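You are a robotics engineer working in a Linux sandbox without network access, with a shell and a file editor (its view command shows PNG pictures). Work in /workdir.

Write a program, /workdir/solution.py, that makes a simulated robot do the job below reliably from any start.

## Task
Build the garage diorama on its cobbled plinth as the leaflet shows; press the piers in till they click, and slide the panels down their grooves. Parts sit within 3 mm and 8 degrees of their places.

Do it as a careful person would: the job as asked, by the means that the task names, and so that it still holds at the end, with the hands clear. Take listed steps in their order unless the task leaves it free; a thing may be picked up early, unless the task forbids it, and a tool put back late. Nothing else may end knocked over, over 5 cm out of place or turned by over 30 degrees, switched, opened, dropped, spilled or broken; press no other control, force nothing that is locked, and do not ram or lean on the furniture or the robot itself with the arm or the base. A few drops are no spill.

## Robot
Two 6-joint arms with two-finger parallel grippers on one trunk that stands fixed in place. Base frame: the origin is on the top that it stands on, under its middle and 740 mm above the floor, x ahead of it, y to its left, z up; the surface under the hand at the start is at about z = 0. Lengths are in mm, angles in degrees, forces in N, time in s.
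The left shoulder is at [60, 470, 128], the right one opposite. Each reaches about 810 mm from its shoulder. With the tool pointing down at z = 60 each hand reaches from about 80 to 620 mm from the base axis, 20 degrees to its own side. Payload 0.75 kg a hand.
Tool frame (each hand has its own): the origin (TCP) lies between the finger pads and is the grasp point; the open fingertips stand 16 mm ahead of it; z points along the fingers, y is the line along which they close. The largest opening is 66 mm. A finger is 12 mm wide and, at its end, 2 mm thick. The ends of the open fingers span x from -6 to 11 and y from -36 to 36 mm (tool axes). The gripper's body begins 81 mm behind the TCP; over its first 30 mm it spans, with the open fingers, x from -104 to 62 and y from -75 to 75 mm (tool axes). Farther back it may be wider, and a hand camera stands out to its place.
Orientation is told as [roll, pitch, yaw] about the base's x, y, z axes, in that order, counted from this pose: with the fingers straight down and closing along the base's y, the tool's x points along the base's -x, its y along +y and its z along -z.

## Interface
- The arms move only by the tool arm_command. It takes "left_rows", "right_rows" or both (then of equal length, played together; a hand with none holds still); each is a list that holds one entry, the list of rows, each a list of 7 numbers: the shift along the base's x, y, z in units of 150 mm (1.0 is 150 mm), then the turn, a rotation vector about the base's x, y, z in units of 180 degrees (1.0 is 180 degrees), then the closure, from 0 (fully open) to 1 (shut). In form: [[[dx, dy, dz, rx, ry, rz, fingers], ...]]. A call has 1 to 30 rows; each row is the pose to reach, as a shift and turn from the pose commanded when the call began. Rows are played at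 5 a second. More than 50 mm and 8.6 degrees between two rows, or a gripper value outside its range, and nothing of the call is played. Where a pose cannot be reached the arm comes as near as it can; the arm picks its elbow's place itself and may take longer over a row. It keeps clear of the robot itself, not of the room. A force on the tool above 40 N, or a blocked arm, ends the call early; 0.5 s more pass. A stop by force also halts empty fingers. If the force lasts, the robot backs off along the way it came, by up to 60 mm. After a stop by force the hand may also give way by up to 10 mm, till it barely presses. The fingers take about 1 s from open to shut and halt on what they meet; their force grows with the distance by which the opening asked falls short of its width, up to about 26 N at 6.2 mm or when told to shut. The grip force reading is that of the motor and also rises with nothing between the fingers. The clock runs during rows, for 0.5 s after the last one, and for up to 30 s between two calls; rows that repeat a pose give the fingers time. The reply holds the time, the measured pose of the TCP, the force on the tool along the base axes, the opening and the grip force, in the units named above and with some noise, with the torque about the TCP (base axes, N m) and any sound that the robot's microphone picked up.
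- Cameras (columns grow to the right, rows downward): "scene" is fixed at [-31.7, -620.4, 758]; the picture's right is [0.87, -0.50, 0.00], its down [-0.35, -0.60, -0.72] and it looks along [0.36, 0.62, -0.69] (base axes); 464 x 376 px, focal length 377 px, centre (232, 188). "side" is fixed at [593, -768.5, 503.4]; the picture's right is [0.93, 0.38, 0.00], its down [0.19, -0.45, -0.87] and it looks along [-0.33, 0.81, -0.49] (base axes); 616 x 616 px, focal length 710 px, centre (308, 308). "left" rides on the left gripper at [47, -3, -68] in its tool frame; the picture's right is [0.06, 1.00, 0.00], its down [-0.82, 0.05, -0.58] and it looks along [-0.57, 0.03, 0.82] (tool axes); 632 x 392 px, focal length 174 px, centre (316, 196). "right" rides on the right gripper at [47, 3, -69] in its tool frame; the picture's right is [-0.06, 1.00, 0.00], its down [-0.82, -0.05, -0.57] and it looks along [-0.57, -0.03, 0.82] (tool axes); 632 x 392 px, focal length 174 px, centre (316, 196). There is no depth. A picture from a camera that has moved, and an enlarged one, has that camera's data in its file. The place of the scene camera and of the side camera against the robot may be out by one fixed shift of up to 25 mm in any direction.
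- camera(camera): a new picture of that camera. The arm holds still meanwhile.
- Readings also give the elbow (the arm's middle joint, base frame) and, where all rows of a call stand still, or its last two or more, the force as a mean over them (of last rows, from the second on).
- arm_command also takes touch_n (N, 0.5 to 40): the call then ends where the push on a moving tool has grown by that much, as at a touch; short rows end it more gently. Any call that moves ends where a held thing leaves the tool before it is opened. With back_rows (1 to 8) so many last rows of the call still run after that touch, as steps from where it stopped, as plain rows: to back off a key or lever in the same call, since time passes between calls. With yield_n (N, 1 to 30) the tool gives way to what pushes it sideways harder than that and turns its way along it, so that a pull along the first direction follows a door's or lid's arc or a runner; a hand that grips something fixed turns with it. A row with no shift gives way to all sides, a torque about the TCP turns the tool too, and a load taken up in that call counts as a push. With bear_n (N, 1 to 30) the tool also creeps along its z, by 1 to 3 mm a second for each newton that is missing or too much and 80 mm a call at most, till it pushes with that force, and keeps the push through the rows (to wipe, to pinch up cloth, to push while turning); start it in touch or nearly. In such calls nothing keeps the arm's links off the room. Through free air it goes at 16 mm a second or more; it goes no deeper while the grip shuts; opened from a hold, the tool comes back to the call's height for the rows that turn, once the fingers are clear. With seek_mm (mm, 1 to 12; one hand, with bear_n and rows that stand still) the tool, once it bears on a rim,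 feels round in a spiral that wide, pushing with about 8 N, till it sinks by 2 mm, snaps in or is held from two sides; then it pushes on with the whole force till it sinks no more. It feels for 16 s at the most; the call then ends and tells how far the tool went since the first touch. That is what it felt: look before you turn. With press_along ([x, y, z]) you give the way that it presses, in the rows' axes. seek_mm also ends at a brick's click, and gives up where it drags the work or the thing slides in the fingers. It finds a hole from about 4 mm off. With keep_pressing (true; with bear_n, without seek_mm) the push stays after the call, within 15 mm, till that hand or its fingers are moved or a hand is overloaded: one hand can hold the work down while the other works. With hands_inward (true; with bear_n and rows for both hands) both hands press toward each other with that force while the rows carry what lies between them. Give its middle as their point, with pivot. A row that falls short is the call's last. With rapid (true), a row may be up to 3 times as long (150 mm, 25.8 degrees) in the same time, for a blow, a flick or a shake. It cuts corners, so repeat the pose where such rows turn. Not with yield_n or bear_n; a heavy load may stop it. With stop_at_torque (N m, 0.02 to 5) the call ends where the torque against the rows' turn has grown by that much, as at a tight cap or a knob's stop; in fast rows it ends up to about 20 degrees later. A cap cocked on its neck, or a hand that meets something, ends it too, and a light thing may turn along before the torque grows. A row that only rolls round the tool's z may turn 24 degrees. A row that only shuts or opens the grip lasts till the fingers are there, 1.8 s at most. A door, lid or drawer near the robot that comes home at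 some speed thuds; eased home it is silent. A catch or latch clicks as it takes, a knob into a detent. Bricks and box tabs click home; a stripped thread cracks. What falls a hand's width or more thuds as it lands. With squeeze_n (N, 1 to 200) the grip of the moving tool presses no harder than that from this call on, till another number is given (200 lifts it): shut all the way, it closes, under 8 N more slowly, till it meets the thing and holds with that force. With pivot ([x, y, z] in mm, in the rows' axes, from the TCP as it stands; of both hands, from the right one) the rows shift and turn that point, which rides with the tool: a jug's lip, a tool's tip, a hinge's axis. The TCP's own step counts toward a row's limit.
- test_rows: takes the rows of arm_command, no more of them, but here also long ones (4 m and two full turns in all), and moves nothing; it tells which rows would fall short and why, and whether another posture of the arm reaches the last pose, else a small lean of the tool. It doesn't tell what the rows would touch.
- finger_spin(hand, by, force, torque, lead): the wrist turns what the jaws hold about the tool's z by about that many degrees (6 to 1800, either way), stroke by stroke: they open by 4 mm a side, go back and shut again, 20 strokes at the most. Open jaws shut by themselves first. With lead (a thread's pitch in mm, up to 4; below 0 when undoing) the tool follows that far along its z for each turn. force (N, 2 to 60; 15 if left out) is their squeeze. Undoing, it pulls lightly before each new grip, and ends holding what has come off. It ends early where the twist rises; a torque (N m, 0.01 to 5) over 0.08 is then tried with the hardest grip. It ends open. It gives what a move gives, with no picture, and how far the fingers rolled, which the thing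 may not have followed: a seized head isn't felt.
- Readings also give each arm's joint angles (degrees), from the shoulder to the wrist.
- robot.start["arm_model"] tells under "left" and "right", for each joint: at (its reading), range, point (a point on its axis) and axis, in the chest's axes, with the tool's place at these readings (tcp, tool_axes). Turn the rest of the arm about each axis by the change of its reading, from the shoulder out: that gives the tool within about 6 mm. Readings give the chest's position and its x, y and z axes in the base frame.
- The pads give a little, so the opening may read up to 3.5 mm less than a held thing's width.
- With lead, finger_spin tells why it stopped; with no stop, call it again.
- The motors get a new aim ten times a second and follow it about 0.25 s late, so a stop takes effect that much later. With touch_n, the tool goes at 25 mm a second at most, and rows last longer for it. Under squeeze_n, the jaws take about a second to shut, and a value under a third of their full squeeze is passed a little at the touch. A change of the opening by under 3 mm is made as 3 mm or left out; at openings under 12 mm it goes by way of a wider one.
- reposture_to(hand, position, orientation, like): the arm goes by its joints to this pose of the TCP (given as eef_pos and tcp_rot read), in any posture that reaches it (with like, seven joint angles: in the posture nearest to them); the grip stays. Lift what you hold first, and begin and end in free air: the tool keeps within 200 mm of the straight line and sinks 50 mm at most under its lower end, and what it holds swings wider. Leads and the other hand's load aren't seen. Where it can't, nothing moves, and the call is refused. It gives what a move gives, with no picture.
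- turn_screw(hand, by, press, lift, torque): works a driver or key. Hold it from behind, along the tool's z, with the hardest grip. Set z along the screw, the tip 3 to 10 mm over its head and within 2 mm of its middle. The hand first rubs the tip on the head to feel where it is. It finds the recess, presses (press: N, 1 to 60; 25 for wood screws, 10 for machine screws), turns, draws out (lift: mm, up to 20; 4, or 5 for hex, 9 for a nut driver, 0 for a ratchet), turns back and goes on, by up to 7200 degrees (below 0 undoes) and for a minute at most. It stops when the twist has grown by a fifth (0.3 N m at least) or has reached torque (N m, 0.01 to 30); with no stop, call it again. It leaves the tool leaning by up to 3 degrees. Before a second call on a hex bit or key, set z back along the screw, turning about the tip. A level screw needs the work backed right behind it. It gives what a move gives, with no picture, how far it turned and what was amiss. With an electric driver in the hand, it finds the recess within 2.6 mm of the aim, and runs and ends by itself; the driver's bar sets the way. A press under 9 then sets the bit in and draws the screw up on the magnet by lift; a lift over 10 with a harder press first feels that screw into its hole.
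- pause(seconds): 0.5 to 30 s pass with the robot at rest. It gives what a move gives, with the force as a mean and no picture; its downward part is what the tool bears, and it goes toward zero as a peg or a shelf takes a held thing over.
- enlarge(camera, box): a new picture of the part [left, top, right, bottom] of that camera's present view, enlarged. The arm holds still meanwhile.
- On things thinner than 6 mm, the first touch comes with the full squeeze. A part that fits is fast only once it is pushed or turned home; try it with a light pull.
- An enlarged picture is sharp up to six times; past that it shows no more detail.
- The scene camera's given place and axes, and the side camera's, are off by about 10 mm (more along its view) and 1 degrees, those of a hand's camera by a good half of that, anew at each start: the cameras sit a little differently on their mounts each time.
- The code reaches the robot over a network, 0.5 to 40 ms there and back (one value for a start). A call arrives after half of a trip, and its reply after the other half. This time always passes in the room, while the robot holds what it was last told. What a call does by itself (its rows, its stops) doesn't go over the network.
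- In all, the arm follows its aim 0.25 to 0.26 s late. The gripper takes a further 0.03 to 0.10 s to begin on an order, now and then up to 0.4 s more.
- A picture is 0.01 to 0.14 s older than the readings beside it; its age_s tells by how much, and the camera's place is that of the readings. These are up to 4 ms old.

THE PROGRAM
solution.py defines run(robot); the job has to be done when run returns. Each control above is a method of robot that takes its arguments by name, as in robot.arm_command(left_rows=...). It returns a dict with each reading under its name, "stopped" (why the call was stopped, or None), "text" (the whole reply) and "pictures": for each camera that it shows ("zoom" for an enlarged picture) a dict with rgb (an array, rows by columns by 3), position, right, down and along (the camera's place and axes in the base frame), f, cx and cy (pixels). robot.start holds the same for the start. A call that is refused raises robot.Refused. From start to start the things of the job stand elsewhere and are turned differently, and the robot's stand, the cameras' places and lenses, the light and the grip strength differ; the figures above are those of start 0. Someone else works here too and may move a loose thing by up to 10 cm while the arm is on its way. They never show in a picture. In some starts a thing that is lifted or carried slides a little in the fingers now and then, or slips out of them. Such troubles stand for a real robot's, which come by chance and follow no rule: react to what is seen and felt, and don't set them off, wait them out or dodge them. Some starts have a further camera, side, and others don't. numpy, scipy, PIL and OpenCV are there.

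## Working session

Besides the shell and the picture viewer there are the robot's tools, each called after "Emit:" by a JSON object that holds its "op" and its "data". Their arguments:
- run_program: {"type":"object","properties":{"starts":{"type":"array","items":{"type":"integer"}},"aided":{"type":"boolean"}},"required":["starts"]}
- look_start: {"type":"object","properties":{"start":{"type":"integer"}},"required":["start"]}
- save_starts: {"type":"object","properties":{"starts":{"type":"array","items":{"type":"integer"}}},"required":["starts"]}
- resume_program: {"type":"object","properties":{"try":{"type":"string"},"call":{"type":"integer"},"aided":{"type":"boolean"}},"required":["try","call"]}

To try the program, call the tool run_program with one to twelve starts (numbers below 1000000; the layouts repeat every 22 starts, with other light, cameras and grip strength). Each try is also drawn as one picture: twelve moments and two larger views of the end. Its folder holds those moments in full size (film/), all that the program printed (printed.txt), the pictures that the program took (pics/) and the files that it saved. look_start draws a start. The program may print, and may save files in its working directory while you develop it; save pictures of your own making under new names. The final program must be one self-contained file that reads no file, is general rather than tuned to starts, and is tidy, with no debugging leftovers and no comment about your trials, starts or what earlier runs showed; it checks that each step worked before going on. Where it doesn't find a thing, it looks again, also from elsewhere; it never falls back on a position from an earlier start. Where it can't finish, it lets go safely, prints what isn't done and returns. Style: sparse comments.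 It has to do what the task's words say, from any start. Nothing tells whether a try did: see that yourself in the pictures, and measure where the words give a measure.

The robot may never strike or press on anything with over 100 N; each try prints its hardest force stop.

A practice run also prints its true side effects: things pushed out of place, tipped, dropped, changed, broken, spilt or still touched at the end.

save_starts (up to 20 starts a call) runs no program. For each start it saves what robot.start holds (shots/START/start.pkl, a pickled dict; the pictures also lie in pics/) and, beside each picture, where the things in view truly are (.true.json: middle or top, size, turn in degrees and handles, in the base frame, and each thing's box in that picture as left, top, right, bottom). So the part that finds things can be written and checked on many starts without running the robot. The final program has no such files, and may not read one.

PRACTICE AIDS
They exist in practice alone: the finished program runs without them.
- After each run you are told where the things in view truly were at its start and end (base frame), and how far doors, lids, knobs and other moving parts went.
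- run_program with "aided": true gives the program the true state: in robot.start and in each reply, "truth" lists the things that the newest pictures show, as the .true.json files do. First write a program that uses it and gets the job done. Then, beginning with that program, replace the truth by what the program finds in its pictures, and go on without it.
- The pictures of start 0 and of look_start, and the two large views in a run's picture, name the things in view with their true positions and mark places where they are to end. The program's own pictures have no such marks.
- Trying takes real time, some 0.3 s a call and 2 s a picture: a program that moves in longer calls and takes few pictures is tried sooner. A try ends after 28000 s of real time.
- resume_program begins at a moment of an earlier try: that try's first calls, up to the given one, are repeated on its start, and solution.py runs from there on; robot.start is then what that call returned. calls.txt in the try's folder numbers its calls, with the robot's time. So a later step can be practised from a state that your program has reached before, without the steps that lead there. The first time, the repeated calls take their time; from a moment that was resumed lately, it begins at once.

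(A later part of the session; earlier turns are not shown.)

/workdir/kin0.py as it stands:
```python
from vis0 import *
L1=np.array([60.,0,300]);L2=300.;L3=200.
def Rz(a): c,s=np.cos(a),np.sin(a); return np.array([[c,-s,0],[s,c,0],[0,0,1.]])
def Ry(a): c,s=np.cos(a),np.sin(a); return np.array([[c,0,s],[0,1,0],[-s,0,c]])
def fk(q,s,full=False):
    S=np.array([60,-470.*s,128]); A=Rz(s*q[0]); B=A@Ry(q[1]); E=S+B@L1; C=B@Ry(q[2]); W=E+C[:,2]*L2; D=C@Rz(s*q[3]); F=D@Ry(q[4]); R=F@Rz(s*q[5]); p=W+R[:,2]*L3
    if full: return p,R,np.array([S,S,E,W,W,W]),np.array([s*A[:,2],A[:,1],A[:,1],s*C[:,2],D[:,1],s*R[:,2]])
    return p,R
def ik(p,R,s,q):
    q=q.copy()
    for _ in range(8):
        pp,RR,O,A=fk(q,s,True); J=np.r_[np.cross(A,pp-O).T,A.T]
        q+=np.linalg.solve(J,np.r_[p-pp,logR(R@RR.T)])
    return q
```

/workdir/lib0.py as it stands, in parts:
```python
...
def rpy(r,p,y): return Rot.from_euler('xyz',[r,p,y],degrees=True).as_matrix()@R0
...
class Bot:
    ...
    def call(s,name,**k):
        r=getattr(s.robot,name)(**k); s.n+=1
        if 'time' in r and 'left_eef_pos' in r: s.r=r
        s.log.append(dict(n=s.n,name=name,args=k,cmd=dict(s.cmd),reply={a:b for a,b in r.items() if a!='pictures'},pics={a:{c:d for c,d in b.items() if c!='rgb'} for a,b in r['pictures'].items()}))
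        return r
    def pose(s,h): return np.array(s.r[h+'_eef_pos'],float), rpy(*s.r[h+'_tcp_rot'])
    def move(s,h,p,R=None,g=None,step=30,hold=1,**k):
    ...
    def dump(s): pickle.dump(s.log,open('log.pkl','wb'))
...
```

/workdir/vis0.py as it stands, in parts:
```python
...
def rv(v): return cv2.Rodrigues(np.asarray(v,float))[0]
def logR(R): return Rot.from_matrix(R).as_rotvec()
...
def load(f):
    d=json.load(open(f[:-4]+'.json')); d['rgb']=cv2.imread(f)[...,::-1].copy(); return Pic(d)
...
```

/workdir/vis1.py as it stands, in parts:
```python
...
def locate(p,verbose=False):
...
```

```bash
cd /workdir; cat > t8.py <<'E'
from kin0 import *
from scipy.optimize import least_squares
R0=np.diag([-1.,1,-1])
np.set_printoptions(suppress=True,linewidth=160,precision=2)
for run in ('runs/007_start2','runs/007_start9'):
  D=pickle.load(open(run+'/poses.pkl','rb'))
  for h,s in(('left',-1),('right',1)):
    d=[o for o in D if o['hand']==h]
    mt=np.array([48.35,-2.81,-67.76] if s<0 else [48.05,3.2,-68.4]); mR=rv(np.radians([-28.11,-26.42,83.52] if s<0 else [-26.87,-28.5,90.15]))
    prev=None
    for o in d:
        R=o['R0']@mR.T; o['qq']=ik(o['t0']-R@mt,R,s,np.radians(np.delete(o['q'],2)))
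        k=int(o['f'][-7:-4]); o['dq']=o['qq']-prev[1] if prev and prev[0]==k-1 else np.zeros(6); prev=(k,o['qq'])
    qm=np.mean([o['qq'] for o in d],0)
    def model(x,o,mode):
        q=o['qq']+np.radians(x[:6])
        q=q+np.radians(x[12:18])*(o['qq']-qm)*[1,1,1,1,1,1]
        if mode==1: q=q+np.radians(x[18:24])*np.tanh(o['dq']/.02)
        if mode==2: q=q+np.radians(x[18:24]*np.sin(x[30]*o['qq'])+x[24:30]*np.cos(x[30]*o['qq']))
        p,R=fk(q,s); return p+R@(mt+x[6:9]),R@rv(np.radians(x[9:12]))@mR
    for mode in range(2):
        def res(x,raw=False):
            r=[]
            for o in d:
                t,R=model(x,o,mode); e=o['t']-t; e[:2]=(e[:2]+10)%20-10 if wrap else e[:2]
                r.append(np.r_[e,np.degrees(logR(o['R']@R.T))])
            r=np.array(r)
            return r if raw else np.r_[(r*[1,1,1,4,4,4]).ravel(),x*.1]
        if mode==0: x=np.zeros(31)
        for wrap in ((False,True) if mode==0 else (True,)): x=least_squares(res,x,loss='soft_l1').x
        r=res(x,True); print(h,'mode',mode,'rms',np.median(np.abs(r),0)*1.48,'max',np.abs(r).max(0)); 
        if mode: print('     off',x[:6],'cam',x[6:12],'\n     gain',x[12:18],'bl',x[18:24])
        if mode==0 and '9' in run and s>0:
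            T=[]
            for o,e in zip(d,r):
                p,R,O,A=fk(o['qq'],s,True); J=np.r_[np.cross(A,o['t0']-O).T,A.T]
                T.append(np.r_[np.degrees(o['qq'][:3]),np.degrees(o['dq'][:3]),np.degrees(np.linalg.solve(J,np.r_[e[:3],np.radians(e[3:])]))])
            T=np.array(T); print(T[np.argsort(T[:,0])][::2])
E
python3 t8.py
```

```text
left mode 0 rms [0.71 0.89 0.68 0.15 0.16 0.08] max [1.63 1.5  1.26 0.36 0.42 0.16]
left mode 1 rms [0.67 0.88 0.63 0.15 0.15 0.08] max [1.9  1.53 1.29 0.32 0.38 0.16]
     off [-1.38 -0.01 -0.36  3.03  0.87 -3.04] cam [ 0.56  5.59 -0.23 -0.61  0.24 -1.24] 
     gain [ 0.08 -0.2  -0.17 -0.02 -0.33 -0.01] bl [-0.02  0.05  0.01  0.01  0.04 -0.01]
right mode 0 rms [0.97 1.03 0.79 0.27 0.16 0.11] max [2.64 2.14 1.88 0.67 0.38 0.23]
right mode 1 rms [0.77 1.   0.75 0.25 0.21 0.1 ] max [2.42 2.07 1.91 0.66 0.42 0.22]
     off [-1.17  0.15 -0.43  2.27  1.02  1.41] cam [-8.33  2.52  1.    0.23 -0.49 -0.93] 
     gain [-0.13  0.22  0.17 -0.13 -0.01  0.01] bl [ 0.   -0.14 -0.08  0.03 -0.01 -0.01]
left mode 0 rms [1.83 2.66 0.76 0.32 0.14 0.11] max [3.05 3.97 2.07 0.65 0.29 0.37]
left mode 1 rms [1.81 2.54 0.83 0.27 0.16 0.12] max [2.97 4.07 2.09 0.61 0.36 0.34]
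     off [ 2.09 -0.89  0.85 -2.91 -2.56 -1.48] cam [-0.91  2.83 -0.63 -0.11  0.57 -0.79] 
     gain [ 0.19  0.72  0.15 -0.8   0.25  0.  ] bl [ 0.01 -0.05 -0.08 -0.03 -0.07 -0.01]
right mode 0 rms [2.58 1.7  0.95 0.36 0.25 0.18] max [3.6  2.62 2.74 1.11 0.58 0.44]
[[  2.03   8.4   87.27 -42.66 -12.    25.37   0.07   1.02  -0.87  -0.22   0.54  -0.11]
 [  3.71   9.93  77.88 -50.61  -4.67  -3.82   0.05   0.97  -0.9   -0.08   0.49  -0.05]
 [ 10.39  11.85  77.54 -23.01  14.34 -24.76  -0.     0.78  -0.72  -0.09   0.26  -0.07]
 [ 16.17 -10.4  113.73 -11.25  -2.42  16.37  -0.5    0.67  -0.41  -0.     0.42  -0.66]
 [ 20.33   0.18 100.84   9.94 -11.67  23.29  -0.3    0.52  -0.33  -0.33   0.06  -0.49]
 [ 27.42  -7.98  97.35 -38.53 -23.58  21.52  -0.61   0.31  -0.26   0.47  -0.59  -0.5 ]
 [ 29.08   8.93  86.01 -26.72 -17.89  31.8   -0.09   0.36  -0.27   0.12  -0.22  -0.14]
 [ 33.41  -2.49 102.31 -25.95  -7.89  14.45  -0.36   0.25  -0.15   0.06   0.12  -0.48]
 [ 36.83 -21.52 120.2   -6.79 -28.32  21.5   -0.88   0.05  -0.03  -0.07  -0.56  -0.79]
 [ 37.12   3.02  90.7   -2.36 -15.66   8.38  -0.27   0.05   0.02   0.16   0.33  -0.38]
 [ 38.75  16.2   74.44 -21.    15.43 -26.76  -0.03   0.06   0.06   0.07  -0.21  -0.05]
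 [ 39.48  18.68  82.32  35.77   8.75   4.44   0.1    0.07   0.07  -0.27  -0.08  -0.11]
 [ 42.36  18.54  80.21  -1.92   4.96  -0.25   0.05  -0.03   0.2    0.23   0.24  -0.19]
 [ 43.62   6.81  98.7   41.4   23.55 -24.35   0.07  -0.23   0.4    0.32   0.08  -0.13]
 [ 44.69  20.41  61.91  24.36  20.23 -38.93   0.05  -0.41   0.59   0.12  -0.59   0.26]
 [ 50.17  -4.75  99.86  48.14 -13.15  12.59  -0.32  -0.33   0.3    0.13  -0.17  -0.34]
 [ 51.8  -10.99 104.68 -19.44  -0.34 -11.52  -0.3   -0.47   0.34   0.26   0.24  -0.38]
 [ 55.76  -0.59  99.27 -12.94 -16.99  33.78  -0.15  -0.42   0.34   0.15  -0.1   -0.26]
 [ 57.28 -19.22 115.88  20.16 -22.23  25.18  -0.45  -0.56   0.34   0.4   -0.59  -0.33]
 [ 59.36   5.39  87.85  30.28  -3.53   1.84  -0.04  -0.52   0.5    0.14  -0.27  -0.01]
 [ 60.64  29.66  47.9   23.8   51.17 -72.3    0.06  -1.02   1.5    0.54  -1.15   0.84]
 [ 68.56  -1.39 102.86  34.36   6.42  -0.87   0.12  -0.8    0.76   0.33  -0.68   0.1 ]
 [ 71.24 -10.64 116.2   50.49 -23.8   29.17  -0.11  -0.7    0.46  -0.14  -0.48   0.18]]
right mode 1 rms [2.13 1.99 0.88 0.33 0.27 0.17] max [3.76 2.74 2.29 1.04 0.62 0.42]
     off [-2.76 -0.53  0.11  6.23  1.1  -3.33] cam [ 3.43 -5.25 -5.19  0.58  0.29  0.9 ] 
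     gain [ 0.15  0.49 -0.04 -0.21 -0.28  0.  ] bl [ 0.01 -0.23 -0.14  0.04 -0.03 -0.01]
```

```bash
cd /workdir; python3 - <<'E'
s=open('t8.py').read()
s=s.replace("        if mode==1: q=q+np.radians(x[18:24])*np.tanh(o['dq']/.02)\n","        if mode==2: q=q+np.radians(x[18:24])*np.tanh(o['dq']/.02)\n")
s=s.replace("        if mode==2: q=q+np.radians(x[18:24]*np.sin(x[30]*o['qq'])+x[24:30]*np.cos(x[30]*o['qq']))\n","")
s=s.replace("p,R=fk(q,s); return","p,R=fk(q,s); S=np.array([60,-470*s,80]); B=rv(np.radians(np.r_[x[27:29],0])); p=B@(p-S)+S+x[24:27]; R=B@R; return")
s=s.replace("for mode in range(2)","for mode in (0,2)").replace("if mode==0 and '9'","if mode==5 and '9'").replace("if mode: print","if 1: print").replace("'bl',x[18:24]","'bl',x[18:24],'base',x[24:29]")
open('t8.py','w').write(s)
E
python3 t8.py
```

```text
left mode 0 rms [0.3  0.24 0.18 0.04 0.06 0.02] max [0.97 0.59 0.58 0.12 0.16 0.12]
     off [-0.96 -0.11 -0.39  2.84  0.89 -2.73] cam [ 0.64  5.25 -0.53 -0.65  0.28 -1.33] 
     gain [ 0.05  0.14  0.02 -0.04 -0.02 -0.  ] bl [ 0. -0.  0. -0. -0. -0.] base [ 1.24  1.28 -0.33 -0.12  0.29]
left mode 2 rms [0.27 0.25 0.21 0.04 0.07 0.02] max [0.96 0.59 0.54 0.11 0.16 0.1 ]
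     off [-0.96 -0.11 -0.39  2.84  0.88 -2.73] cam [ 0.63  5.25 -0.53 -0.65  0.28 -1.33] 
     gain [ 0.06  0.1   0.   -0.02 -0.02  0.  ] bl [-0.01  0.02  0.01 -0.01  0.   -0.01] base [ 1.21  1.27 -0.32 -0.12  0.3 ]
right mode 0 rms [0.28 0.27 0.19 0.04 0.06 0.02] max [0.9  0.84 0.5  0.11 0.18 0.06]
     off [-0.6  -0.26 -0.34  1.99  1.    1.8 ] cam [-8.45  2.75  1.46  0.21 -0.5  -0.74] 
     gain [-0.    0.01 -0.02 -0.05 -0.03 -0.01] bl [-0.  0.  0.  0.  0.  0.] base [ 1.92 -1.35 -0.3   0.18  0.48]
right mode 2 rms [0.26 0.27 0.17 0.04 0.06 0.02] max [0.88 0.82 0.54 0.12 0.18 0.05]
     off [-0.6  -0.26 -0.34  1.98  1.    1.8 ] cam [-8.45  2.76  1.46  0.21 -0.5  -0.74] 
     gain [ 0.    0.    0.   -0.04 -0.02 -0.01] bl [-0.    0.   -0.01 -0.01 -0.   -0.  ] base [ 1.89 -1.33 -0.29  0.18  0.48]
left mode 0 rms [0.24 0.26 0.21 0.03 0.07 0.03] max [0.95 0.7  0.57 0.13 0.16 0.1 ]
     off [ 1.16 -0.49 -0.31 -3.23 -2.35 -2.11] cam [-1.46  3.32 -1.11 -0.02  0.55 -0.52] 
     gain [ 0.04  0.08 -0.07 -0.04 -0.05 -0.  ] bl [ 0. -0.  0. -0.  0. -0.] base [-9.97 -1.53 -1.36  0.17  0.54]
left mode 2 rms [0.23 0.26 0.2  0.04 0.07 0.04] max [0.95 0.71 0.51 0.11 0.16 0.1 ]
     off [ 1.15 -0.5  -0.31 -3.23 -2.35 -2.12] cam [-1.47  3.32 -1.11 -0.02  0.55 -0.52] 
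     gain [ 0.05  0.05 -0.07 -0.03 -0.06  0.  ] bl [-0.    0.01  0.   -0.01  0.   -0.01] base [-9.97 -1.52 -1.35  0.17  0.54]
right mode 0 rms [0.33 0.22 0.15 0.05 0.06 0.03] max [1.23 0.58 0.7  0.17 0.23 0.15]
     off [-1.74 -0.15 -0.67  5.95  1.17 -2.67] cam [ 3.33 -4.93 -5.16  0.53  0.26  1.3 ] 
     gain [-0.02 -0.04 -0.09 -0.05 -0.02 -0.  ] bl [-0.  0. -0.  0.  0. -0.] base [ 1.08 -5.46 -1.63  0.37  0.37]
right mode 2 rms [0.26 0.23 0.14 0.04 0.06 0.04] max [1.13 0.6  0.7  0.17 0.23 0.14]
     off [-1.74 -0.15 -0.68  5.95  1.17 -2.68] cam [ 3.33 -4.94 -5.12  0.53  0.26  1.3 ] 
     gain [-0.03  0.01 -0.05 -0.05 -0.01  0.  ] bl [ 0.   -0.02 -0.02  0.   -0.   -0.01] base [ 1.04 -5.47 -1.6   0.37  0.37]
```

```bash
cd /workdir
cat > e4.py <<'E'
L1=np.array([60.,0,300]);L2=300.;L3=199.7
def rz(a): c,s=np.cos(a),np.sin(a); return np.array([[c,-s,0],[s,c,0],[0,0,1.]])
def ry(a): c,s=np.cos(a),np.sin(a); return np.array([[c,0,s],[0,1,0],[-s,0,c]])
def fk(q,s,full=False):
    S=np.array([60,-470.*s,128]); A=rz(s*q[0]); B=A@ry(q[1]); E=S+B@L1; C=B@ry(q[2]); W=E+C[:,2]*L2; D=C@rz(s*q[3]); F=D@ry(q[4]); R=F@rz(s*q[5]); p=W+R[:,2]*L3
    if full: return p,R,np.array([S,S,E,W,W,W]),np.array([s*A[:,2],A[:,1],A[:,1],s*C[:,2],D[:,1],s*R[:,2]])
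    return p,R
def ik(p,R,s,q):
    q=q.copy()
    for _ in range(8):
        pp,RR,O,A=fk(q,s,True); J=np.r_[np.cross(A,pp-O).T,A.T]
        q+=np.linalg.solve(J,np.r_[p-pp,logR(R@RR.T)])
    return q
def run(robot):
    b=Bot(robot); h='left'; s=-1
    np.set_printoptions(suppress=True,linewidth=160,precision=2)
    b.move('right',[330,-400,260],rpy(0,0,0))
    b.move(h,[380,100,130],rpy(0,0,0))
    def qm(): return np.degrees(ik(*b.pose(h),s,np.radians(np.delete(b.r[h+'_joint angles'],2))))
    q0=np.degrees(ik(*b.cmd[h],s,np.radians(qm())))
    def go(q,**k): b.move(h,*fk(np.radians(q),s),**k); return qm()
    print('hold',np.array([go(q0,hold=0)-q0 for i in range(8)]))
    for j in range(6):
        e=np.eye(6)[j]; go(q0-e*2,hold=0); go(q0,hold=0)
        print('joint',j,'fine up',np.array([(go(q0+e*d,hold=0)-q0)[j] for d in np.arange(1,25)*.02]))
        out=[]
        for k in range(10):
            go(q0-e*(2.5+.1*k),hold=0); out.append((go(q0,hold=0)-q0)[j])
        print('   repeat from below',np.array(out)); out=[]
        for k in range(6):
            go(q0+e*(2.5+.1*k),hold=0); out.append((go(q0,hold=0)-q0)[j])
        print('   repeat from above',np.array(out)); out=[]
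        for k in range(6):
            go(q0+e*(2.5+.1*k),hold=0); out.append((go(q0,hold=2,step=1.5)-q0)[j])
        print('   repeat from above, slow',np.array(out))
    b.dump()
E
cat lib0.py e4.py > solution.py
```

```text
(no output)
```

Emit:
{"op": "run_program", "data": {"starts": [9]}}

```text
start 9: the program ran to its end; ended at 386 s after 430 calls; force stops 0; side effects: none; picture: runs/008_start9/film.png
truly, at the start (base frame, mm): long window panel middle [475.0, 370.0, 39.0], turned -90.0 degrees; garage door panel middle [400.0, 370.0, 39.0], turned -90.0 degrees; short window panel middle [475.0, 243.0, 39.0], turned -90.0 degrees; short window panel middle [400.0, 243.0, 39.0], turned -90.0 degrees; low yard panel middle [315.0, 370.0, 23.0], turned -90.0 degrees; low yard panel middle [315.0, 250.0, 23.0], turned -90.0 degrees; slate roof middle [458.0, -369.0, 28.0], turned -84.0 degrees; brick chimney middle [337.0, -376.0, 22.0], turned -32.0 degrees; petrol dispenser middle [325.0, -275.0, 36.0], turned -90.0 degrees; street lantern post middle [325.0, -345.0, 58.0], turned -90.0 degrees; blue oil drum middle [282.0, -231.0, 18.0], turned -64.0 degrees; blue oil drum middle [293.0, -285.0, 18.0], turned 99.0 degrees; tall brick pier middle [243.0, 155.0, 43.0], turned -90.0 degrees; tall brick pier middle [243.0, 99.0, 43.0], turned -90.0 degrees; tall brick pier middle [243.0, 43.0, 43.0], turned -90.0 degrees; tall brick pier middle [243.0, -13.0, 43.0], turned -90.0 degrees
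truly, at the end (base frame, mm): long window panel middle [475.0, 370.0, 39.0], turned -90.0 degrees; garage door panel middle [400.0, 370.0, 39.0], turned -90.0 degrees; short window panel middle [475.0, 243.0, 39.0], turned -90.0 degrees; short window panel middle [400.0, 243.0, 39.0], turned -90.0 degrees; low yard panel middle [315.0, 370.0, 23.0], turned -90.0 degrees; low yard panel middle [315.0, 250.0, 23.0], turned -90.0 degrees; slate roof middle [458.0, -369.0, 28.0], turned -84.0 degrees; brick chimney middle [337.0, -376.0, 22.0], turned -32.0 degrees; petrol dispenser middle [325.0, -275.0, 36.0], turned -90.0 degrees; street lantern post middle [325.0, -345.0, 58.0], turned -90.0 degrees; blue oil drum middle [282.0, -231.0, 18.0], turned -64.0 degrees; blue oil drum middle [293.0, -285.0, 18.0], turned 99.0 degrees; tall brick pier middle [243.0, 155.0, 43.0], turned -90.0 degrees; tall brick pier middle [243.0, 99.0, 43.0], turned -90.0 degrees; tall brick pier middle [243.0, 43.0, 43.0], turned -90.0 degrees; tall brick pier middle [243.0, -13.0, 43.0], turned -90.0 degrees
hold [[ 0.08 -0.75  1.55  0.09 -0.6   0.07]
 [ 0.08 -0.75  1.55  0.09 -0.6   0.07]
 [ 0.08 -0.75  1.55  0.09 -0.6   0.07]
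 [ 0.08 -0.75  1.55  0.09 -0.6   0.07]
 [ 0.08 -0.75  1.55  0.09 -0.6   0.07]
 [ 0.08 -0.75  1.55  0.09 -0.6   0.07]
 [ 0.07 -0.73  1.53  0.09 -0.59  0.06]
 [ 0.07 -0.73  1.53  0.09 -0.59  0.06]]
joint 0 fine up [0.32 0.32 0.32 0.29 0.27 0.27 0.27 0.27 0.27 0.27 0.27 0.27 0.27 0.27 0.27 0.27 0.26 0.26 0.26 0.26 0.26 0.26 0.26 0.26]
   repeat from below [-0.1  -0.16  0.09 -0.03  0.04 -0.01  0.18  0.06 -0.23  0.18]
   repeat from above [-0.2  -0.09  0.15 -0.29 -0.03  0.01]
   repeat from above, slow [ 0.22  0.05  0.18  0.03  0.05 -0.03]
joint 1 fine up [-0.6  -0.6  -0.6  -0.62 -0.62 -0.62 -0.63 -0.63 -0.53 -0.53 -0.53 -0.53 -0.42 -0.42 -0.27 -0.26 -0.25 -0.26 -0.26 -0.26 -0.26 -0.26  0.    0.01]
   repeat from below [-0.35 -0.87 -0.46 -0.62 -0.86 -0.74 -0.8  -0.23 -0.27 -0.4 ]
   repeat from above [1.28 1.23 0.97 0.99 1.08 0.99]
   repeat from above, slow [1.05 1.16 0.82 1.42 1.33 1.05]
joint 2 fine up [0.3  0.32 0.32 0.42 0.42 0.42 0.43 0.76 0.71 0.71 0.71 0.71 0.91 1.16 1.18 1.41 1.41 1.41 1.41 1.63 1.64 1.65 1.65 1.65]
   repeat from below [0.24 0.52 0.35 0.06 0.67 0.47 0.89 1.21 0.78 0.14]
   repeat from above [0.75 1.25 1.39 2.   1.82 1.63]
   repeat from above, slow [1.17 1.31 1.03 0.86 1.39 1.16]
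joint 3 fine up [-0.65 -0.65 -0.65 -0.65 -0.65 -0.65 -0.65 -0.64 -0.43 -0.43 -0.43 -0.43 -0.43 -0.43 -0.28 -0.28 -0.28 -0.28 -0.28 -0.28 -0.28 -0.28 -0.28 -0.28]
   repeat from below [-0.76 -0.69 -0.68 -0.7  -0.76 -0.78 -0.55 -0.69 -0.62 -0.55]
   repeat from above [-0.21 -0.07  0.02  0.02 -0.19 -0.13]
   repeat from above, slow [-0.07 -0.   -0.   -0.21 -0.07 -0.07]
joint 4 fine up [-0.92 -0.92 -0.92 -0.92 -0.91 -0.91 -0.19 -0.2  -0.2  -0.2  -0.2  -0.2  -0.22 -0.23 -0.03 -0.03 -0.03 -0.03 -0.03 -0.08 -0.08 -0.08 -0.01 -0.01]
   repeat from below [-0.72 -0.86 -0.82 -0.98 -0.64 -0.55 -0.59 -0.95 -0.65 -1.09]
   repeat from above [ 0.11 -0.16 -0.35 -0.03  0.22 -0.2 ]
   repeat from above, slow [-0.11 -0.47 -0.45 -0.1  -0.11 -0.16]
joint 5 fine up [-0.16 -0.16 -0.16 -0.07 -0.07 -0.07 -0.07 -0.07 -0.07 -0.07 -0.07 -0.07 -0.07 -0.07 -0.07 -0.07 -0.09 -0.09  0.01  0.01  0.16  0.16  0.16  0.16]
   repeat from below [-0.08 -0.16 -0.37 -0.41 -0.42 -0.16 -0.08 -0.09 -0.43 -0.38]
   repeat from above [0.23 0.56 0.12 0.33 0.22 0.25]
   repeat from above, slow [0.14 0.46 0.4  0.38 0.04 0.37]
```

```bash
cd /workdir; cat > t9.py <<'E'
from kin0 import *
import kin0
kin0.L3=199.7
R0=np.diag([-1.,1,-1])
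np.set_printoptions(suppress=True,linewidth=170,precision=2)
log=pickle.load(open('runs/008_start9/log.pkl','rb')); s=-1
T=[];E=[];P=[]
for l in log[1:]:
    r=l['reply']; q0=np.radians(np.delete(r['left_joint angles'],2))
    R=Rot.from_euler('xyz',r['left_tcp_rot'],degrees=True).as_matrix()@R0
    q=ik(np.array(r['left_eef_pos']),R,s,q0); qc=ik(*l['cmd']['left'],s,q0)
    p,R,O,A=fk(q,s,True); J=np.r_[np.cross(A,p-O).T/1000,A.T]
    T.append(-J.T@np.r_[r['left_contact_force'],r['left_ft_torque']]); E.append(np.degrees(qc-q)); P.append(np.r_[r['left_eef_pos'],r['left_contact_force']])
T=np.array(T);E=np.array(E)
for i in list(range(0,36)): print(i,E[i],T[i],P[i])
for j in range(6):
    k=np.polyfit(T[:,j],E[:,j],1); print(j,k,np.std(E[:,j]-np.polyval(k,T[:,j])),np.percentile(T[:,j],[1,10,90,99]))
E
python3 t9.py
```

```text
0 [-0.07  0.76 -1.58 -0.09  0.61 -0.06] [ 0.13 -0.91 -3.64  0.12 -2.75  0.04] [376.4 102.8 128.3  -7.8   9.6  -1.3]
1 [-0.08  0.75 -1.55 -0.09  0.6  -0.07] [ 0.29 -1.26 -3.86  0.21 -2.76  0.02] [376.4 102.7 128.3  -7.6   9.8  -2. ]
2 [-0.08  0.75 -1.55 -0.09  0.6  -0.07] [ 0.04 -0.8  -3.69  0.05 -2.83  0.01] [376.4 102.7 128.3  -8.3   9.8  -1.1]
3 [-0.08  0.75 -1.55 -0.09  0.6  -0.07] [ 0.16 -0.55 -3.27  0.12 -2.61  0.07] [376.4 102.7 128.3  -7.3   9.2  -0.6]
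4 [-0.08  0.75 -1.55 -0.09  0.6  -0.07] [-0.43 -0.59 -3.38 -0.08 -2.68  0.06] [376.4 102.7 128.3  -8.5   8.7  -0.7]
5 [-0.08  0.75 -1.55 -0.09  0.6  -0.07] [ 0.51 -0.7  -3.46  0.25 -2.69  0.01] [376.4 102.7 128.3  -7.1   9.9  -0.9]
6 [-0.08  0.75 -1.55 -0.09  0.6  -0.07] [ 0.25 -0.64 -3.37  0.12 -2.67 -0.03] [376.4 102.7 128.3  -7.4   9.3  -0.7]
7 [-0.07  0.73 -1.53 -0.09  0.59 -0.06] [-0.14 -0.67 -3.38  0.03 -2.66  0.06] [376.5 102.7 128.3  -7.9   8.9  -0.8]
8 [-0.07  0.73 -1.53 -0.09  0.59 -0.06] [-0.13 -1.31 -3.58  0.04 -2.5   0.01] [376.5 102.7 128.3  -7.4   8.2  -2.1]
9 [-0.3   0.49 -0.92  0.21  0.34 -0.32] [-0.03 -0.98 -3.61 -0.17 -2.33 -0.02] [389.6 112.1 129.4  -8.9   9.5  -2.6]
10 [-0.32  0.57 -1.08  0.13  0.36 -0.33] [ 0.02 -0.92 -2.87  0.12 -1.83 -0.01] [376.2 101.  129.2  -6.4   7.5  -2.2]
11 [-0.3   0.55 -1.05  0.13  0.35 -0.34] [-0.22 -0.87 -3.33 -0.01 -2.2   0.01] [376.2 100.9 129.2  -8.1   8.8  -2.2]
12 [-0.28  0.55 -1.05  0.13  0.35 -0.34] [ 0.13 -0.81 -3.22  0.13 -2.13  0.05] [376.2 100.9 129.2  -7.3   9.1  -2.1]
13 [-0.26  0.55 -1.05  0.13  0.35 -0.34] [-0.04 -1.15 -3.54  0.04 -2.26 -0.  ] [376.2 100.9 129.2  -7.9   9.1  -2.7]
14 [-0.21  0.57 -1.03  0.21  0.37 -0.42] [-0.25 -0.74 -3.68 -0.07 -2.57  0.02] [376.7 101.1 129.5  -9.3  10.1  -1.9]
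15 [-0.17  0.43 -0.8   0.14  0.36 -0.39] [-0.1  -1.12 -3.63 -0.03 -2.27 -0.03] [377.3 100.4 129.5  -8.5   9.5  -2.9]
16 [-0.15  0.43 -0.8   0.14  0.36 -0.39] [-0.28 -1.07 -3.55 -0.08 -2.23 -0.05] [377.3 100.4 129.5  -8.7   9.1  -2.8]
17 [-0.13  0.43 -0.8   0.14  0.36 -0.39] [-0.02 -0.98 -3.54  0.05 -2.27 -0.  ] [377.3 100.4 129.5  -8.3   9.6  -2.6]
18 [-0.11  0.38 -0.62  0.13  0.09 -0.39] [-0.08 -1.26 -3.82 -0.   -2.36 -0.  ] [377.1 100.5 130.   -8.7   9.9  -3.2]
19 [-0.09  0.38 -0.62  0.13  0.09 -0.39] [-0.2  -0.92 -3.58 -0.07 -2.34 -0.04] [377.1 100.5 130.   -8.9   9.6  -2.5]
20 [-0.07  0.38 -0.62  0.13  0.09 -0.39] [-0.5  -0.7  -2.78 -0.14 -1.86  0.02] [377.1 100.5 130.   -7.3   7.   -1.8]
21 [-0.05  0.38 -0.62  0.13  0.09 -0.39] [ 0.29 -0.77 -2.9   0.13 -1.91 -0.02] [377.1 100.5 130.   -6.4   8.3  -2. ]
22 [-0.03  0.38 -0.62  0.13  0.09 -0.39] [-0.12 -0.04 -1.84  0.01 -1.59  0.02] [377.1 100.5 130.   -5.    5.5   0.1]
23 [-0.01  0.38 -0.62  0.13  0.09 -0.39] [ 0.29  0.21 -1.51  0.17 -1.44  0.01] [377.1 100.5 130.   -3.9   5.5   0.6]
24 [ 0.01  0.4  -0.65  0.13  0.1  -0.38] [ 0.1   1.35  0.89  0.09 -0.12 -0.01] [377.1 100.6 130.    0.6  -0.4   3.3]
25 [ 0.03  0.4  -0.65  0.13  0.1  -0.38] [ 0.09  0.94  0.65  0.06 -0.12 -0.03] [377.1 100.6 130.    0.6  -0.5   2.5]
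26 [ 0.05  0.4  -0.65  0.13  0.1  -0.38] [ 0.14  0.84  0.48  0.13 -0.18  0.01] [377.1 100.6 130.    0.4   0.    2.2]
27 [ 0.08  0.45 -0.74  0.07  0.21  0.04] [-0.2   0.75  0.38 -0.01 -0.22 -0.01] [377.  100.5 130.   -0.3  -0.3   2. ]
28 [ 0.1   0.43 -0.71  0.07  0.2   0.03] [-0.21 -0.52 -2.32 -0.02 -1.7   0.01] [377.  100.4 130.   -5.7   6.   -1. ]
29 [ 0.12  0.43 -0.71  0.07  0.2   0.03] [ 0.19 -0.37 -2.37  0.17 -1.66  0.02] [377.  100.4 130.   -5.7   7.3  -1.2]
30 [ 0.14  0.43 -0.71  0.07  0.2   0.03] [-0.04 -0.82 -3.15  0.08 -2.09  0.03] [377.  100.4 130.   -7.4   8.6  -2.1]
31 [ 0.16  0.43 -0.71  0.07  0.2   0.03] [-0.12 -1.07 -3.31  0.04 -2.1   0.01] [377.  100.4 130.   -7.6   8.5  -2.6]
32 [ 0.18  0.43 -0.71  0.07  0.2   0.03] [ 0.08 -0.98 -2.82  0.09 -1.74  0.01] [377.  100.4 130.   -6.1   7.4  -2.4]
33 [ 0.2   0.43 -0.71  0.07  0.2   0.03] [-0.29 -0.78 -2.93 -0.01 -1.93 -0.  ] [377.  100.4 130.   -7.3   7.6  -2. ]
34 [ 0.22  0.43 -0.71  0.07  0.2   0.03] [ 0.11 -0.61 -2.13  0.11 -1.52  0.  ] [377.  100.4 130.   -4.5   5.6  -1.1]
35 [ 0.02  0.35 -0.53  0.23  0.38  0.09] [ 0.19  1.6   1.74  0.03  0.47 -0.04] [395.9 115.6 130.2   2.7  -2.4   3.8]
0 [ 0.03 -0.02] 0.11002661008803205 [-0.51 -0.33  0.32  0.53]
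1 [ 0.19 -0.04] 0.43145993757009454 [-2.38 -1.61  0.79  1.44]
2 [-0.02 -1.08] 0.4819022969653069 [-3.73 -2.33  3.27  4.  ]
3 [0.03 0.35] 0.212573071149373 [-0.25 -0.13  0.17  0.27]
4 [0.06 0.39] 0.23894815181598283 [-2.67 -1.59  2.48  3.06]
5 [ 1.14 -0.03] 0.21292179075125744 [-0.06 -0.03  0.03  0.06]
```

```bash
cd /workdir; python3 - <<'E'
s=open('e4.py').read()
open('kinl.py','w').write(s[:s.index('def run')])
E
cat > e5.py <<'E'
def run(robot):
    b=Bot(robot); h='left'; s=-1
    np.set_printoptions(suppress=True,linewidth=200,precision=1)
    b.move('right',[330,-400,260],rpy(0,0,0))
    b.move(h,[380,100,130],rpy(0,0,0))
    def seq(name,fn,n,**k):
        o=[]
        for i in range(n):
            r=b.call('arm_command',left_rows=[fn(i)],**k); o.append(np.r_[np.array(r['left_eef_pos'])-[380,100,130],r['left_contact_force'],r['time']])
        print(name); print(np.array(o).T[[0,1,2,3,5]], (o[-1][-1]-o[0][-1])/(n-1))
    row=lambda x=0,y=0,z=0,g=0:[x/150,y/150,z/150,0,0,0,g]
    seq('tiny 0.001',lambda i:[row(z=.001*(-1)**i)],20)
    seq('tiny 0.05',lambda i:[row(z=.05*(-1)**i)],20)
    seq('zero',lambda i:[row()],8)
    seq('0.3',lambda i:[row(z=.3*(-1)**i)],20)
    seq('0.3 and back',lambda i:[row(z=.3),row()],20)
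    seq('0.3 + hold',lambda i:[row(z=.3*(-1)**i)]*4,20)
    seq('many',lambda i:[row(z=.3*(-1)**k) for k in range(19)]+[row()],12)
    seq('touch',lambda i:[row(z=.3*(-1)**i)],20,touch_n=15)
    seq('grip',lambda i:[row(g=.5*(i%2))],8)
    b.dump()
E
cat lib0.py kinl.py e5.py > solution.py
```

```text
(no output)
```

Emit:
{"op": "run_program", "data": {"starts": [9]}}

```text
start 9: the program ran to its end; ended at 173 s after 150 calls; force stops 0; side effects: none; picture: runs/009_start9/film.png
truly, at the start (base frame, mm): long window panel middle [475.0, 370.0, 39.0], turned -90.0 degrees; garage door panel middle [400.0, 370.0, 39.0], turned -90.0 degrees; short window panel middle [475.0, 243.0, 39.0], turned -90.0 degrees; short window panel middle [400.0, 243.0, 39.0], turned -90.0 degrees; low yard panel middle [315.0, 370.0, 23.0], turned -90.0 degrees; low yard panel middle [315.0, 250.0, 23.0], turned -90.0 degrees; slate roof middle [458.0, -369.0, 28.0], turned -84.0 degrees; brick chimney middle [337.0, -376.0, 22.0], turned -32.0 degrees; petrol dispenser middle [325.0, -275.0, 36.0], turned -90.0 degrees; street lantern post middle [325.0, -345.0, 58.0], turned -90.0 degrees; blue oil drum middle [282.0, -231.0, 18.0], turned -64.0 degrees; blue oil drum middle [293.0, -285.0, 18.0], turned 99.0 degrees; tall brick pier middle [243.0, 155.0, 43.0], turned -90.0 degrees; tall brick pier middle [243.0, 99.0, 43.0], turned -90.0 degrees; tall brick pier middle [243.0, 43.0, 43.0], turned -90.0 degrees; tall brick pier middle [243.0, -13.0, 43.0], turned -90.0 degrees
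truly, at the end (base frame, mm): long window panel middle [475.0, 370.0, 39.0], turned -90.0 degrees; garage door panel middle [400.0, 370.0, 39.0], turned -90.0 degrees; short window panel middle [475.0, 243.0, 39.0], turned -90.0 degrees; short window panel middle [400.0, 243.0, 39.0], turned -90.0 degrees; low yard panel middle [315.0, 370.0, 23.0], turned -90.0 degrees; low yard panel middle [315.0, 250.0, 23.0], turned -90.0 degrees; slate roof middle [458.0, -369.0, 28.0], turned -84.0 degrees; brick chimney middle [337.0, -376.0, 22.0], turned -32.0 degrees; petrol dispenser middle [325.0, -275.0, 36.0], turned -90.0 degrees; street lantern post middle [325.0, -345.0, 58.0], turned -90.0 degrees; blue oil drum middle [282.0, -231.0, 18.0], turned -64.0 degrees; blue oil drum middle [293.0, -285.0, 18.0], turned 99.0 degrees; tall brick pier middle [243.0, 155.0, 43.0], turned -90.0 degrees; tall brick pier middle [243.0, 99.0, 43.0], turned -90.0 degrees; tall brick pier middle [243.0, 43.0, 43.0], turned -90.0 degrees; tall brick pier middle [243.0, -13.0, 43.0], turned -90.0 degrees
.4 -0.4 -0.4 -0.4 -0.4 -0.4 -0.4 -0.4 -0.4 -0.4 -0.2 -0.2 -0.2 -0.2 -0.2]
 [-7.1 -8.3 -3.  -3.8 -9.1 -8.4 -7.4 -5.  -4.4 -2.8 -3.3 -3.  -3.8 -1.6 -1.3 -0.8 -1.3 -1.7 -2.3 -0.2]
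 [-2.5 -3.4 -0.6 -0.7 -2.  -1.6 -2.8 -1.2 -1.9  0.2 -1.3 -2.  -0.6  0.6  1.   1.1  0.   0.1  1.7  2.9]] 0.6999999999999998
0.3 and back
[[-0.5 -0.5 -0.5 -0.5 -0.5 -0.5 -0.5 -0.5 -0.5 -0.5 -0.5 -0.5 -0.5 -0.5 -0.5 -0.6 -0.6 -0.7 -0.7 -0.7]
 [ 1.4  1.4  1.4  1.5  1.4  1.4  1.4  1.4  1.4  1.4  1.4  1.4  1.4  1.4  1.4  1.5  1.5  1.6  1.6  1.6]
 [-0.2 -0.2 -0.2 -0.2 -0.2 -0.2 -0.2 -0.2 -0.2 -0.2 -0.2 -0.2 -0.2 -0.2 -0.2  0.2  0.2  0.2  0.1  0.1]
 [-1.  -1.3 -1.8 -0.8 -1.9 -7.8 -6.4 -5.2 -7.3 -1.4 -2.  -2.8 -1.9 -1.6 -3.  -8.1 -8.3 -7.4 -1.7  0.4]
 [ 0.9  1.   0.6  2.5  0.5 -1.7 -2.6 -0.7 -1.5  0.  -0.1  0.6 -0.3  0.2 -0.2 -3.6 -3.2 -3.2 -0.6  1.5]] 0.8999999999999997
0.3 + hold
[[-0.7 -0.7 -0.7 -0.7 -0.7 -0.7 -0.7 -0.7 -0.7 -0.7 -0.7 -0.7 -0.7 -0.7 -0.7 -0.7 -0.7 -0.7 -0.7 -0.7]
 [ 1.6  1.6  1.6  1.6  1.6  1.6  1.6  1.6  1.6  1.6  1.6  1.6  1.6  1.6  1.6  1.6  1.6  1.6  1.6  1.6]
 [ 0.1  0.1  0.2  0.2  0.2  0.1  0.1  0.2  0.2  0.2  0.2  0.2  0.2  0.2  0.2  0.2  0.1  0.2  0.1  0.1]
 [ 0.2 -0.1 -5.5 -5.3 -5.8 -6.4 -5.8 -5.4 -4.8 -4.7 -5.1 -5.2 -5.1 -5.5 -5.  -4.6 -0.9 -5.8 -0.6 -0.8]
 [ 0.9  2.4 -0.8 -2.  -0.9 -1.7 -2.4 -0.6 -1.3 -0.5 -0.9 -1.   0.  -1.3 -0.3 -2.3  1.2 -1.3  1.1  1. ]] 1.3052631578947373
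many
[[-0.5 -0.5 -0.7 -0.7 -0.7 -0.7 -0.7 -0.7 -0.7 -0.6 -0.6 -0.6]
 [ 1.4  1.4  1.7  1.6  1.6  1.7  1.6  1.7  1.7  1.5  1.5  1.5]
 [-0.4 -0.3 -0.6 -0.6 -0.6 -0.6 -0.5 -0.6 -0.6 -0.1 -0.2 -0.2]
 [-1.7 -7.2 -1.  -6.7 -6.6 -0.4 -6.7 -1.3  0.3 -6.  -2.6 -0.9]
 [-0.5 -1.8  1.4 -2.8 -0.6  2.1 -3.1  0.5  0.3 -1.4 -0.9  1.1]] 4.5
touch
[[-0.6 -0.6 -0.6 -0.6 -0.6 -0.6 -0.6 -0.6 -0.6 -0.6 -0.6 -0.6 -0.6 -0.6 -0.6 -0.6 -0.6 -0.6 -0.6 -0.6]
 [ 1.5  1.5  1.5  1.5  1.5  1.5  1.5  1.5  1.5  1.5  1.5  1.5  1.5  1.5  1.5  1.5  1.5  1.5  1.5  1.5]
 [-0.2 -0.2 -0.2 -0.2 -0.2 -0.2 -0.2 -0.2 -0.2 -0.2 -0.2 -0.2 -0.2 -0.2 -0.2 -0.2 -0.2 -0.2 -0.2 -0.2]
 [-1.2 -0.8 -1.5 -0.7 -0.8 -1.3 -0.8 -0.6  0.1 -1.2 -2.5 -2.8 -1.6 -3.5 -2.5 -2.6 -2.9 -3.7 -1.7 -1.2]
 [-0.3  0.9  0.9  1.4  1.3  1.7  0.8  0.4  1.7  0.3 -1.1 -0.6 -0.9 -1.2 -0.1  0.3 -1.3 -1.4  0.1  1.3]] 0.7052631578947371
grip
[[-0.6 -0.4 -0.6 -0.7 -0.8 -0.9 -0.5 -0.6]
 [ 1.5  1.6  1.5  1.4  1.3  1.2  1.6  1.5]
 [-0.2 -0.2 -0.2 -0.2 -0.2 -0.2 -0.2 -0.2]
 [-1.2 -1.5 -1.5 -2.1 -1.8 -1.6 -1.1 -1.9]
 [ 1.4  0.2  1.3  0.   0.7  0.3  0.6  0.4]] 1.1000000000000025
```

```bash
cd /workdir; head -24 runs/009_start9/printed.txt
```

```text
tiny 0.001
[[-3.6 -3.6 -3.6 -3.6 -3.6 -3.6 -3.5 -3.5 -3.5 -3.5 -3.5 -3.5 -3.5 -3.5 -3.5 -3.5 -3.5 -3.5 -3.5 -3.5]
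 [ 2.7  2.7  2.7  2.7  2.7  2.7  2.7  2.7  2.7  2.7  2.7  2.7  2.7  2.7  2.7  2.7  2.7  2.7  2.7  2.7]
 [-1.7 -1.7 -1.7 -1.7 -1.7 -1.7 -1.7 -1.7 -1.7 -1.7 -1.7 -1.7 -1.7 -1.7 -1.7 -1.7 -1.7 -1.7 -1.7 -1.7]
 [-7.6 -8.3 -7.3 -8.5 -7.1 -7.4 -7.9 -7.4 -6.2 -8.  -8.1 -7.  -7.  -8.6 -8.  -7.6 -7.1 -7.9 -7.7 -6.3]
 [-2.  -1.1 -0.6 -0.7 -0.9 -0.7 -0.8 -2.1 -1.3 -0.7 -1.  -1.  -1.1 -1.1 -0.9 -1.  -1.8 -1.4 -1.3 -1.2]] 0.7052631578947369
tiny 0.05
[[-3.5 -3.5 -3.5 -3.5 -3.5 -3.5 -3.5 -2.3 -2.3 -2.2 -2.2 -2.2 -2.2 -2.2 -2.2 -1.8 -1.8 -1.8 -1.8 -1.8]
 [ 2.7  2.7  2.6  2.6  2.6  2.6  2.6  1.3  1.3  1.3  1.3  1.3  1.3  1.3  1.3  1.6  1.6  1.6  1.6  1.6]
 [-1.7 -1.7 -1.6 -1.6 -1.6 -1.6 -1.6 -0.7 -0.7 -0.3 -0.3 -0.3 -0.3 -0.3 -0.3 -0.3 -0.3 -0.3 -0.3 -0.3]
 [-7.4 -7.4 -7.5 -7.4 -6.9 -8.3 -7.9 -7.5 -5.8 -7.2 -2.1 -7.6 -7.3 -6.9 -5.2 -6.4 -5.3 -5.5 -6.6 -7.6]
 [-0.4 -1.2 -2.2 -1.6 -1.1 -1.4 -2.  -2.5 -1.2 -2.6  0.7 -2.2 -1.9 -2.6 -0.6 -1.6 -1.4 -0.6  0.2 -1.9]] 0.7000000000000001
zero
[[-1.8 -1.8 -1.8 -1.8 -1.8 -1.8 -1.8 -1.8]
 [ 1.6  1.6  1.6  1.6  1.6  1.6  1.6  1.6]
 [-0.3 -0.3 -0.3 -0.3 -0.3 -0.3 -0.3 -0.3]
 [-7.5 -7.6 -7.1 -6.8 -7.6 -6.7 -7.8 -7.7]
 [-2.3 -2.5 -1.6 -1.8 -2.1 -1.6 -2.2 -2. ]] 0.7142857142857143
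0.3
[[-1.8 -1.1 -1.1 -0.7 -0.6 -0.6 -0.6 -0.6 -0.6 -0.6 -0.6 -0.6 -0.6 -0.6 -0.6 -0.5 -0.5 -0.5 -0.5 -0.5]
 [ 1.6  1.1  1.1  1.4  1.5  1.5  1.5  1.6  1.6  1.6  1.6  1.6  1.6  1.6  1.6  1.5  1.4  1.4  1.4  1.5]
 [-0.3 -0.4 -0.4 -0.4 -0.4 -0.4 -0.4 -0.4 -0.4 -0.4 -0.4 -0.4 -0.4 -0.4 -0.4 -0.2 -0.2 -0.2 -0.2 -0.2]
 [-7.1 -8.3 -3.  -3.8 -9.1 -8.4 -7.4 -5.  -4.4 -2.8 -3.3 -3.  -3.8 -1.6 -1.3 -0.8 -1.3 -1.7 -2.3 -0.2]
 [-2.5 -3.4 -0.6 -0.7 -2.  -1.6 -2.8 -1.2 -1.9  0.2 -1.3 -2.  -0.6  0.6  1.   1.1  0.   0.1  1.7  2.9]] 0.6999999999999998
```

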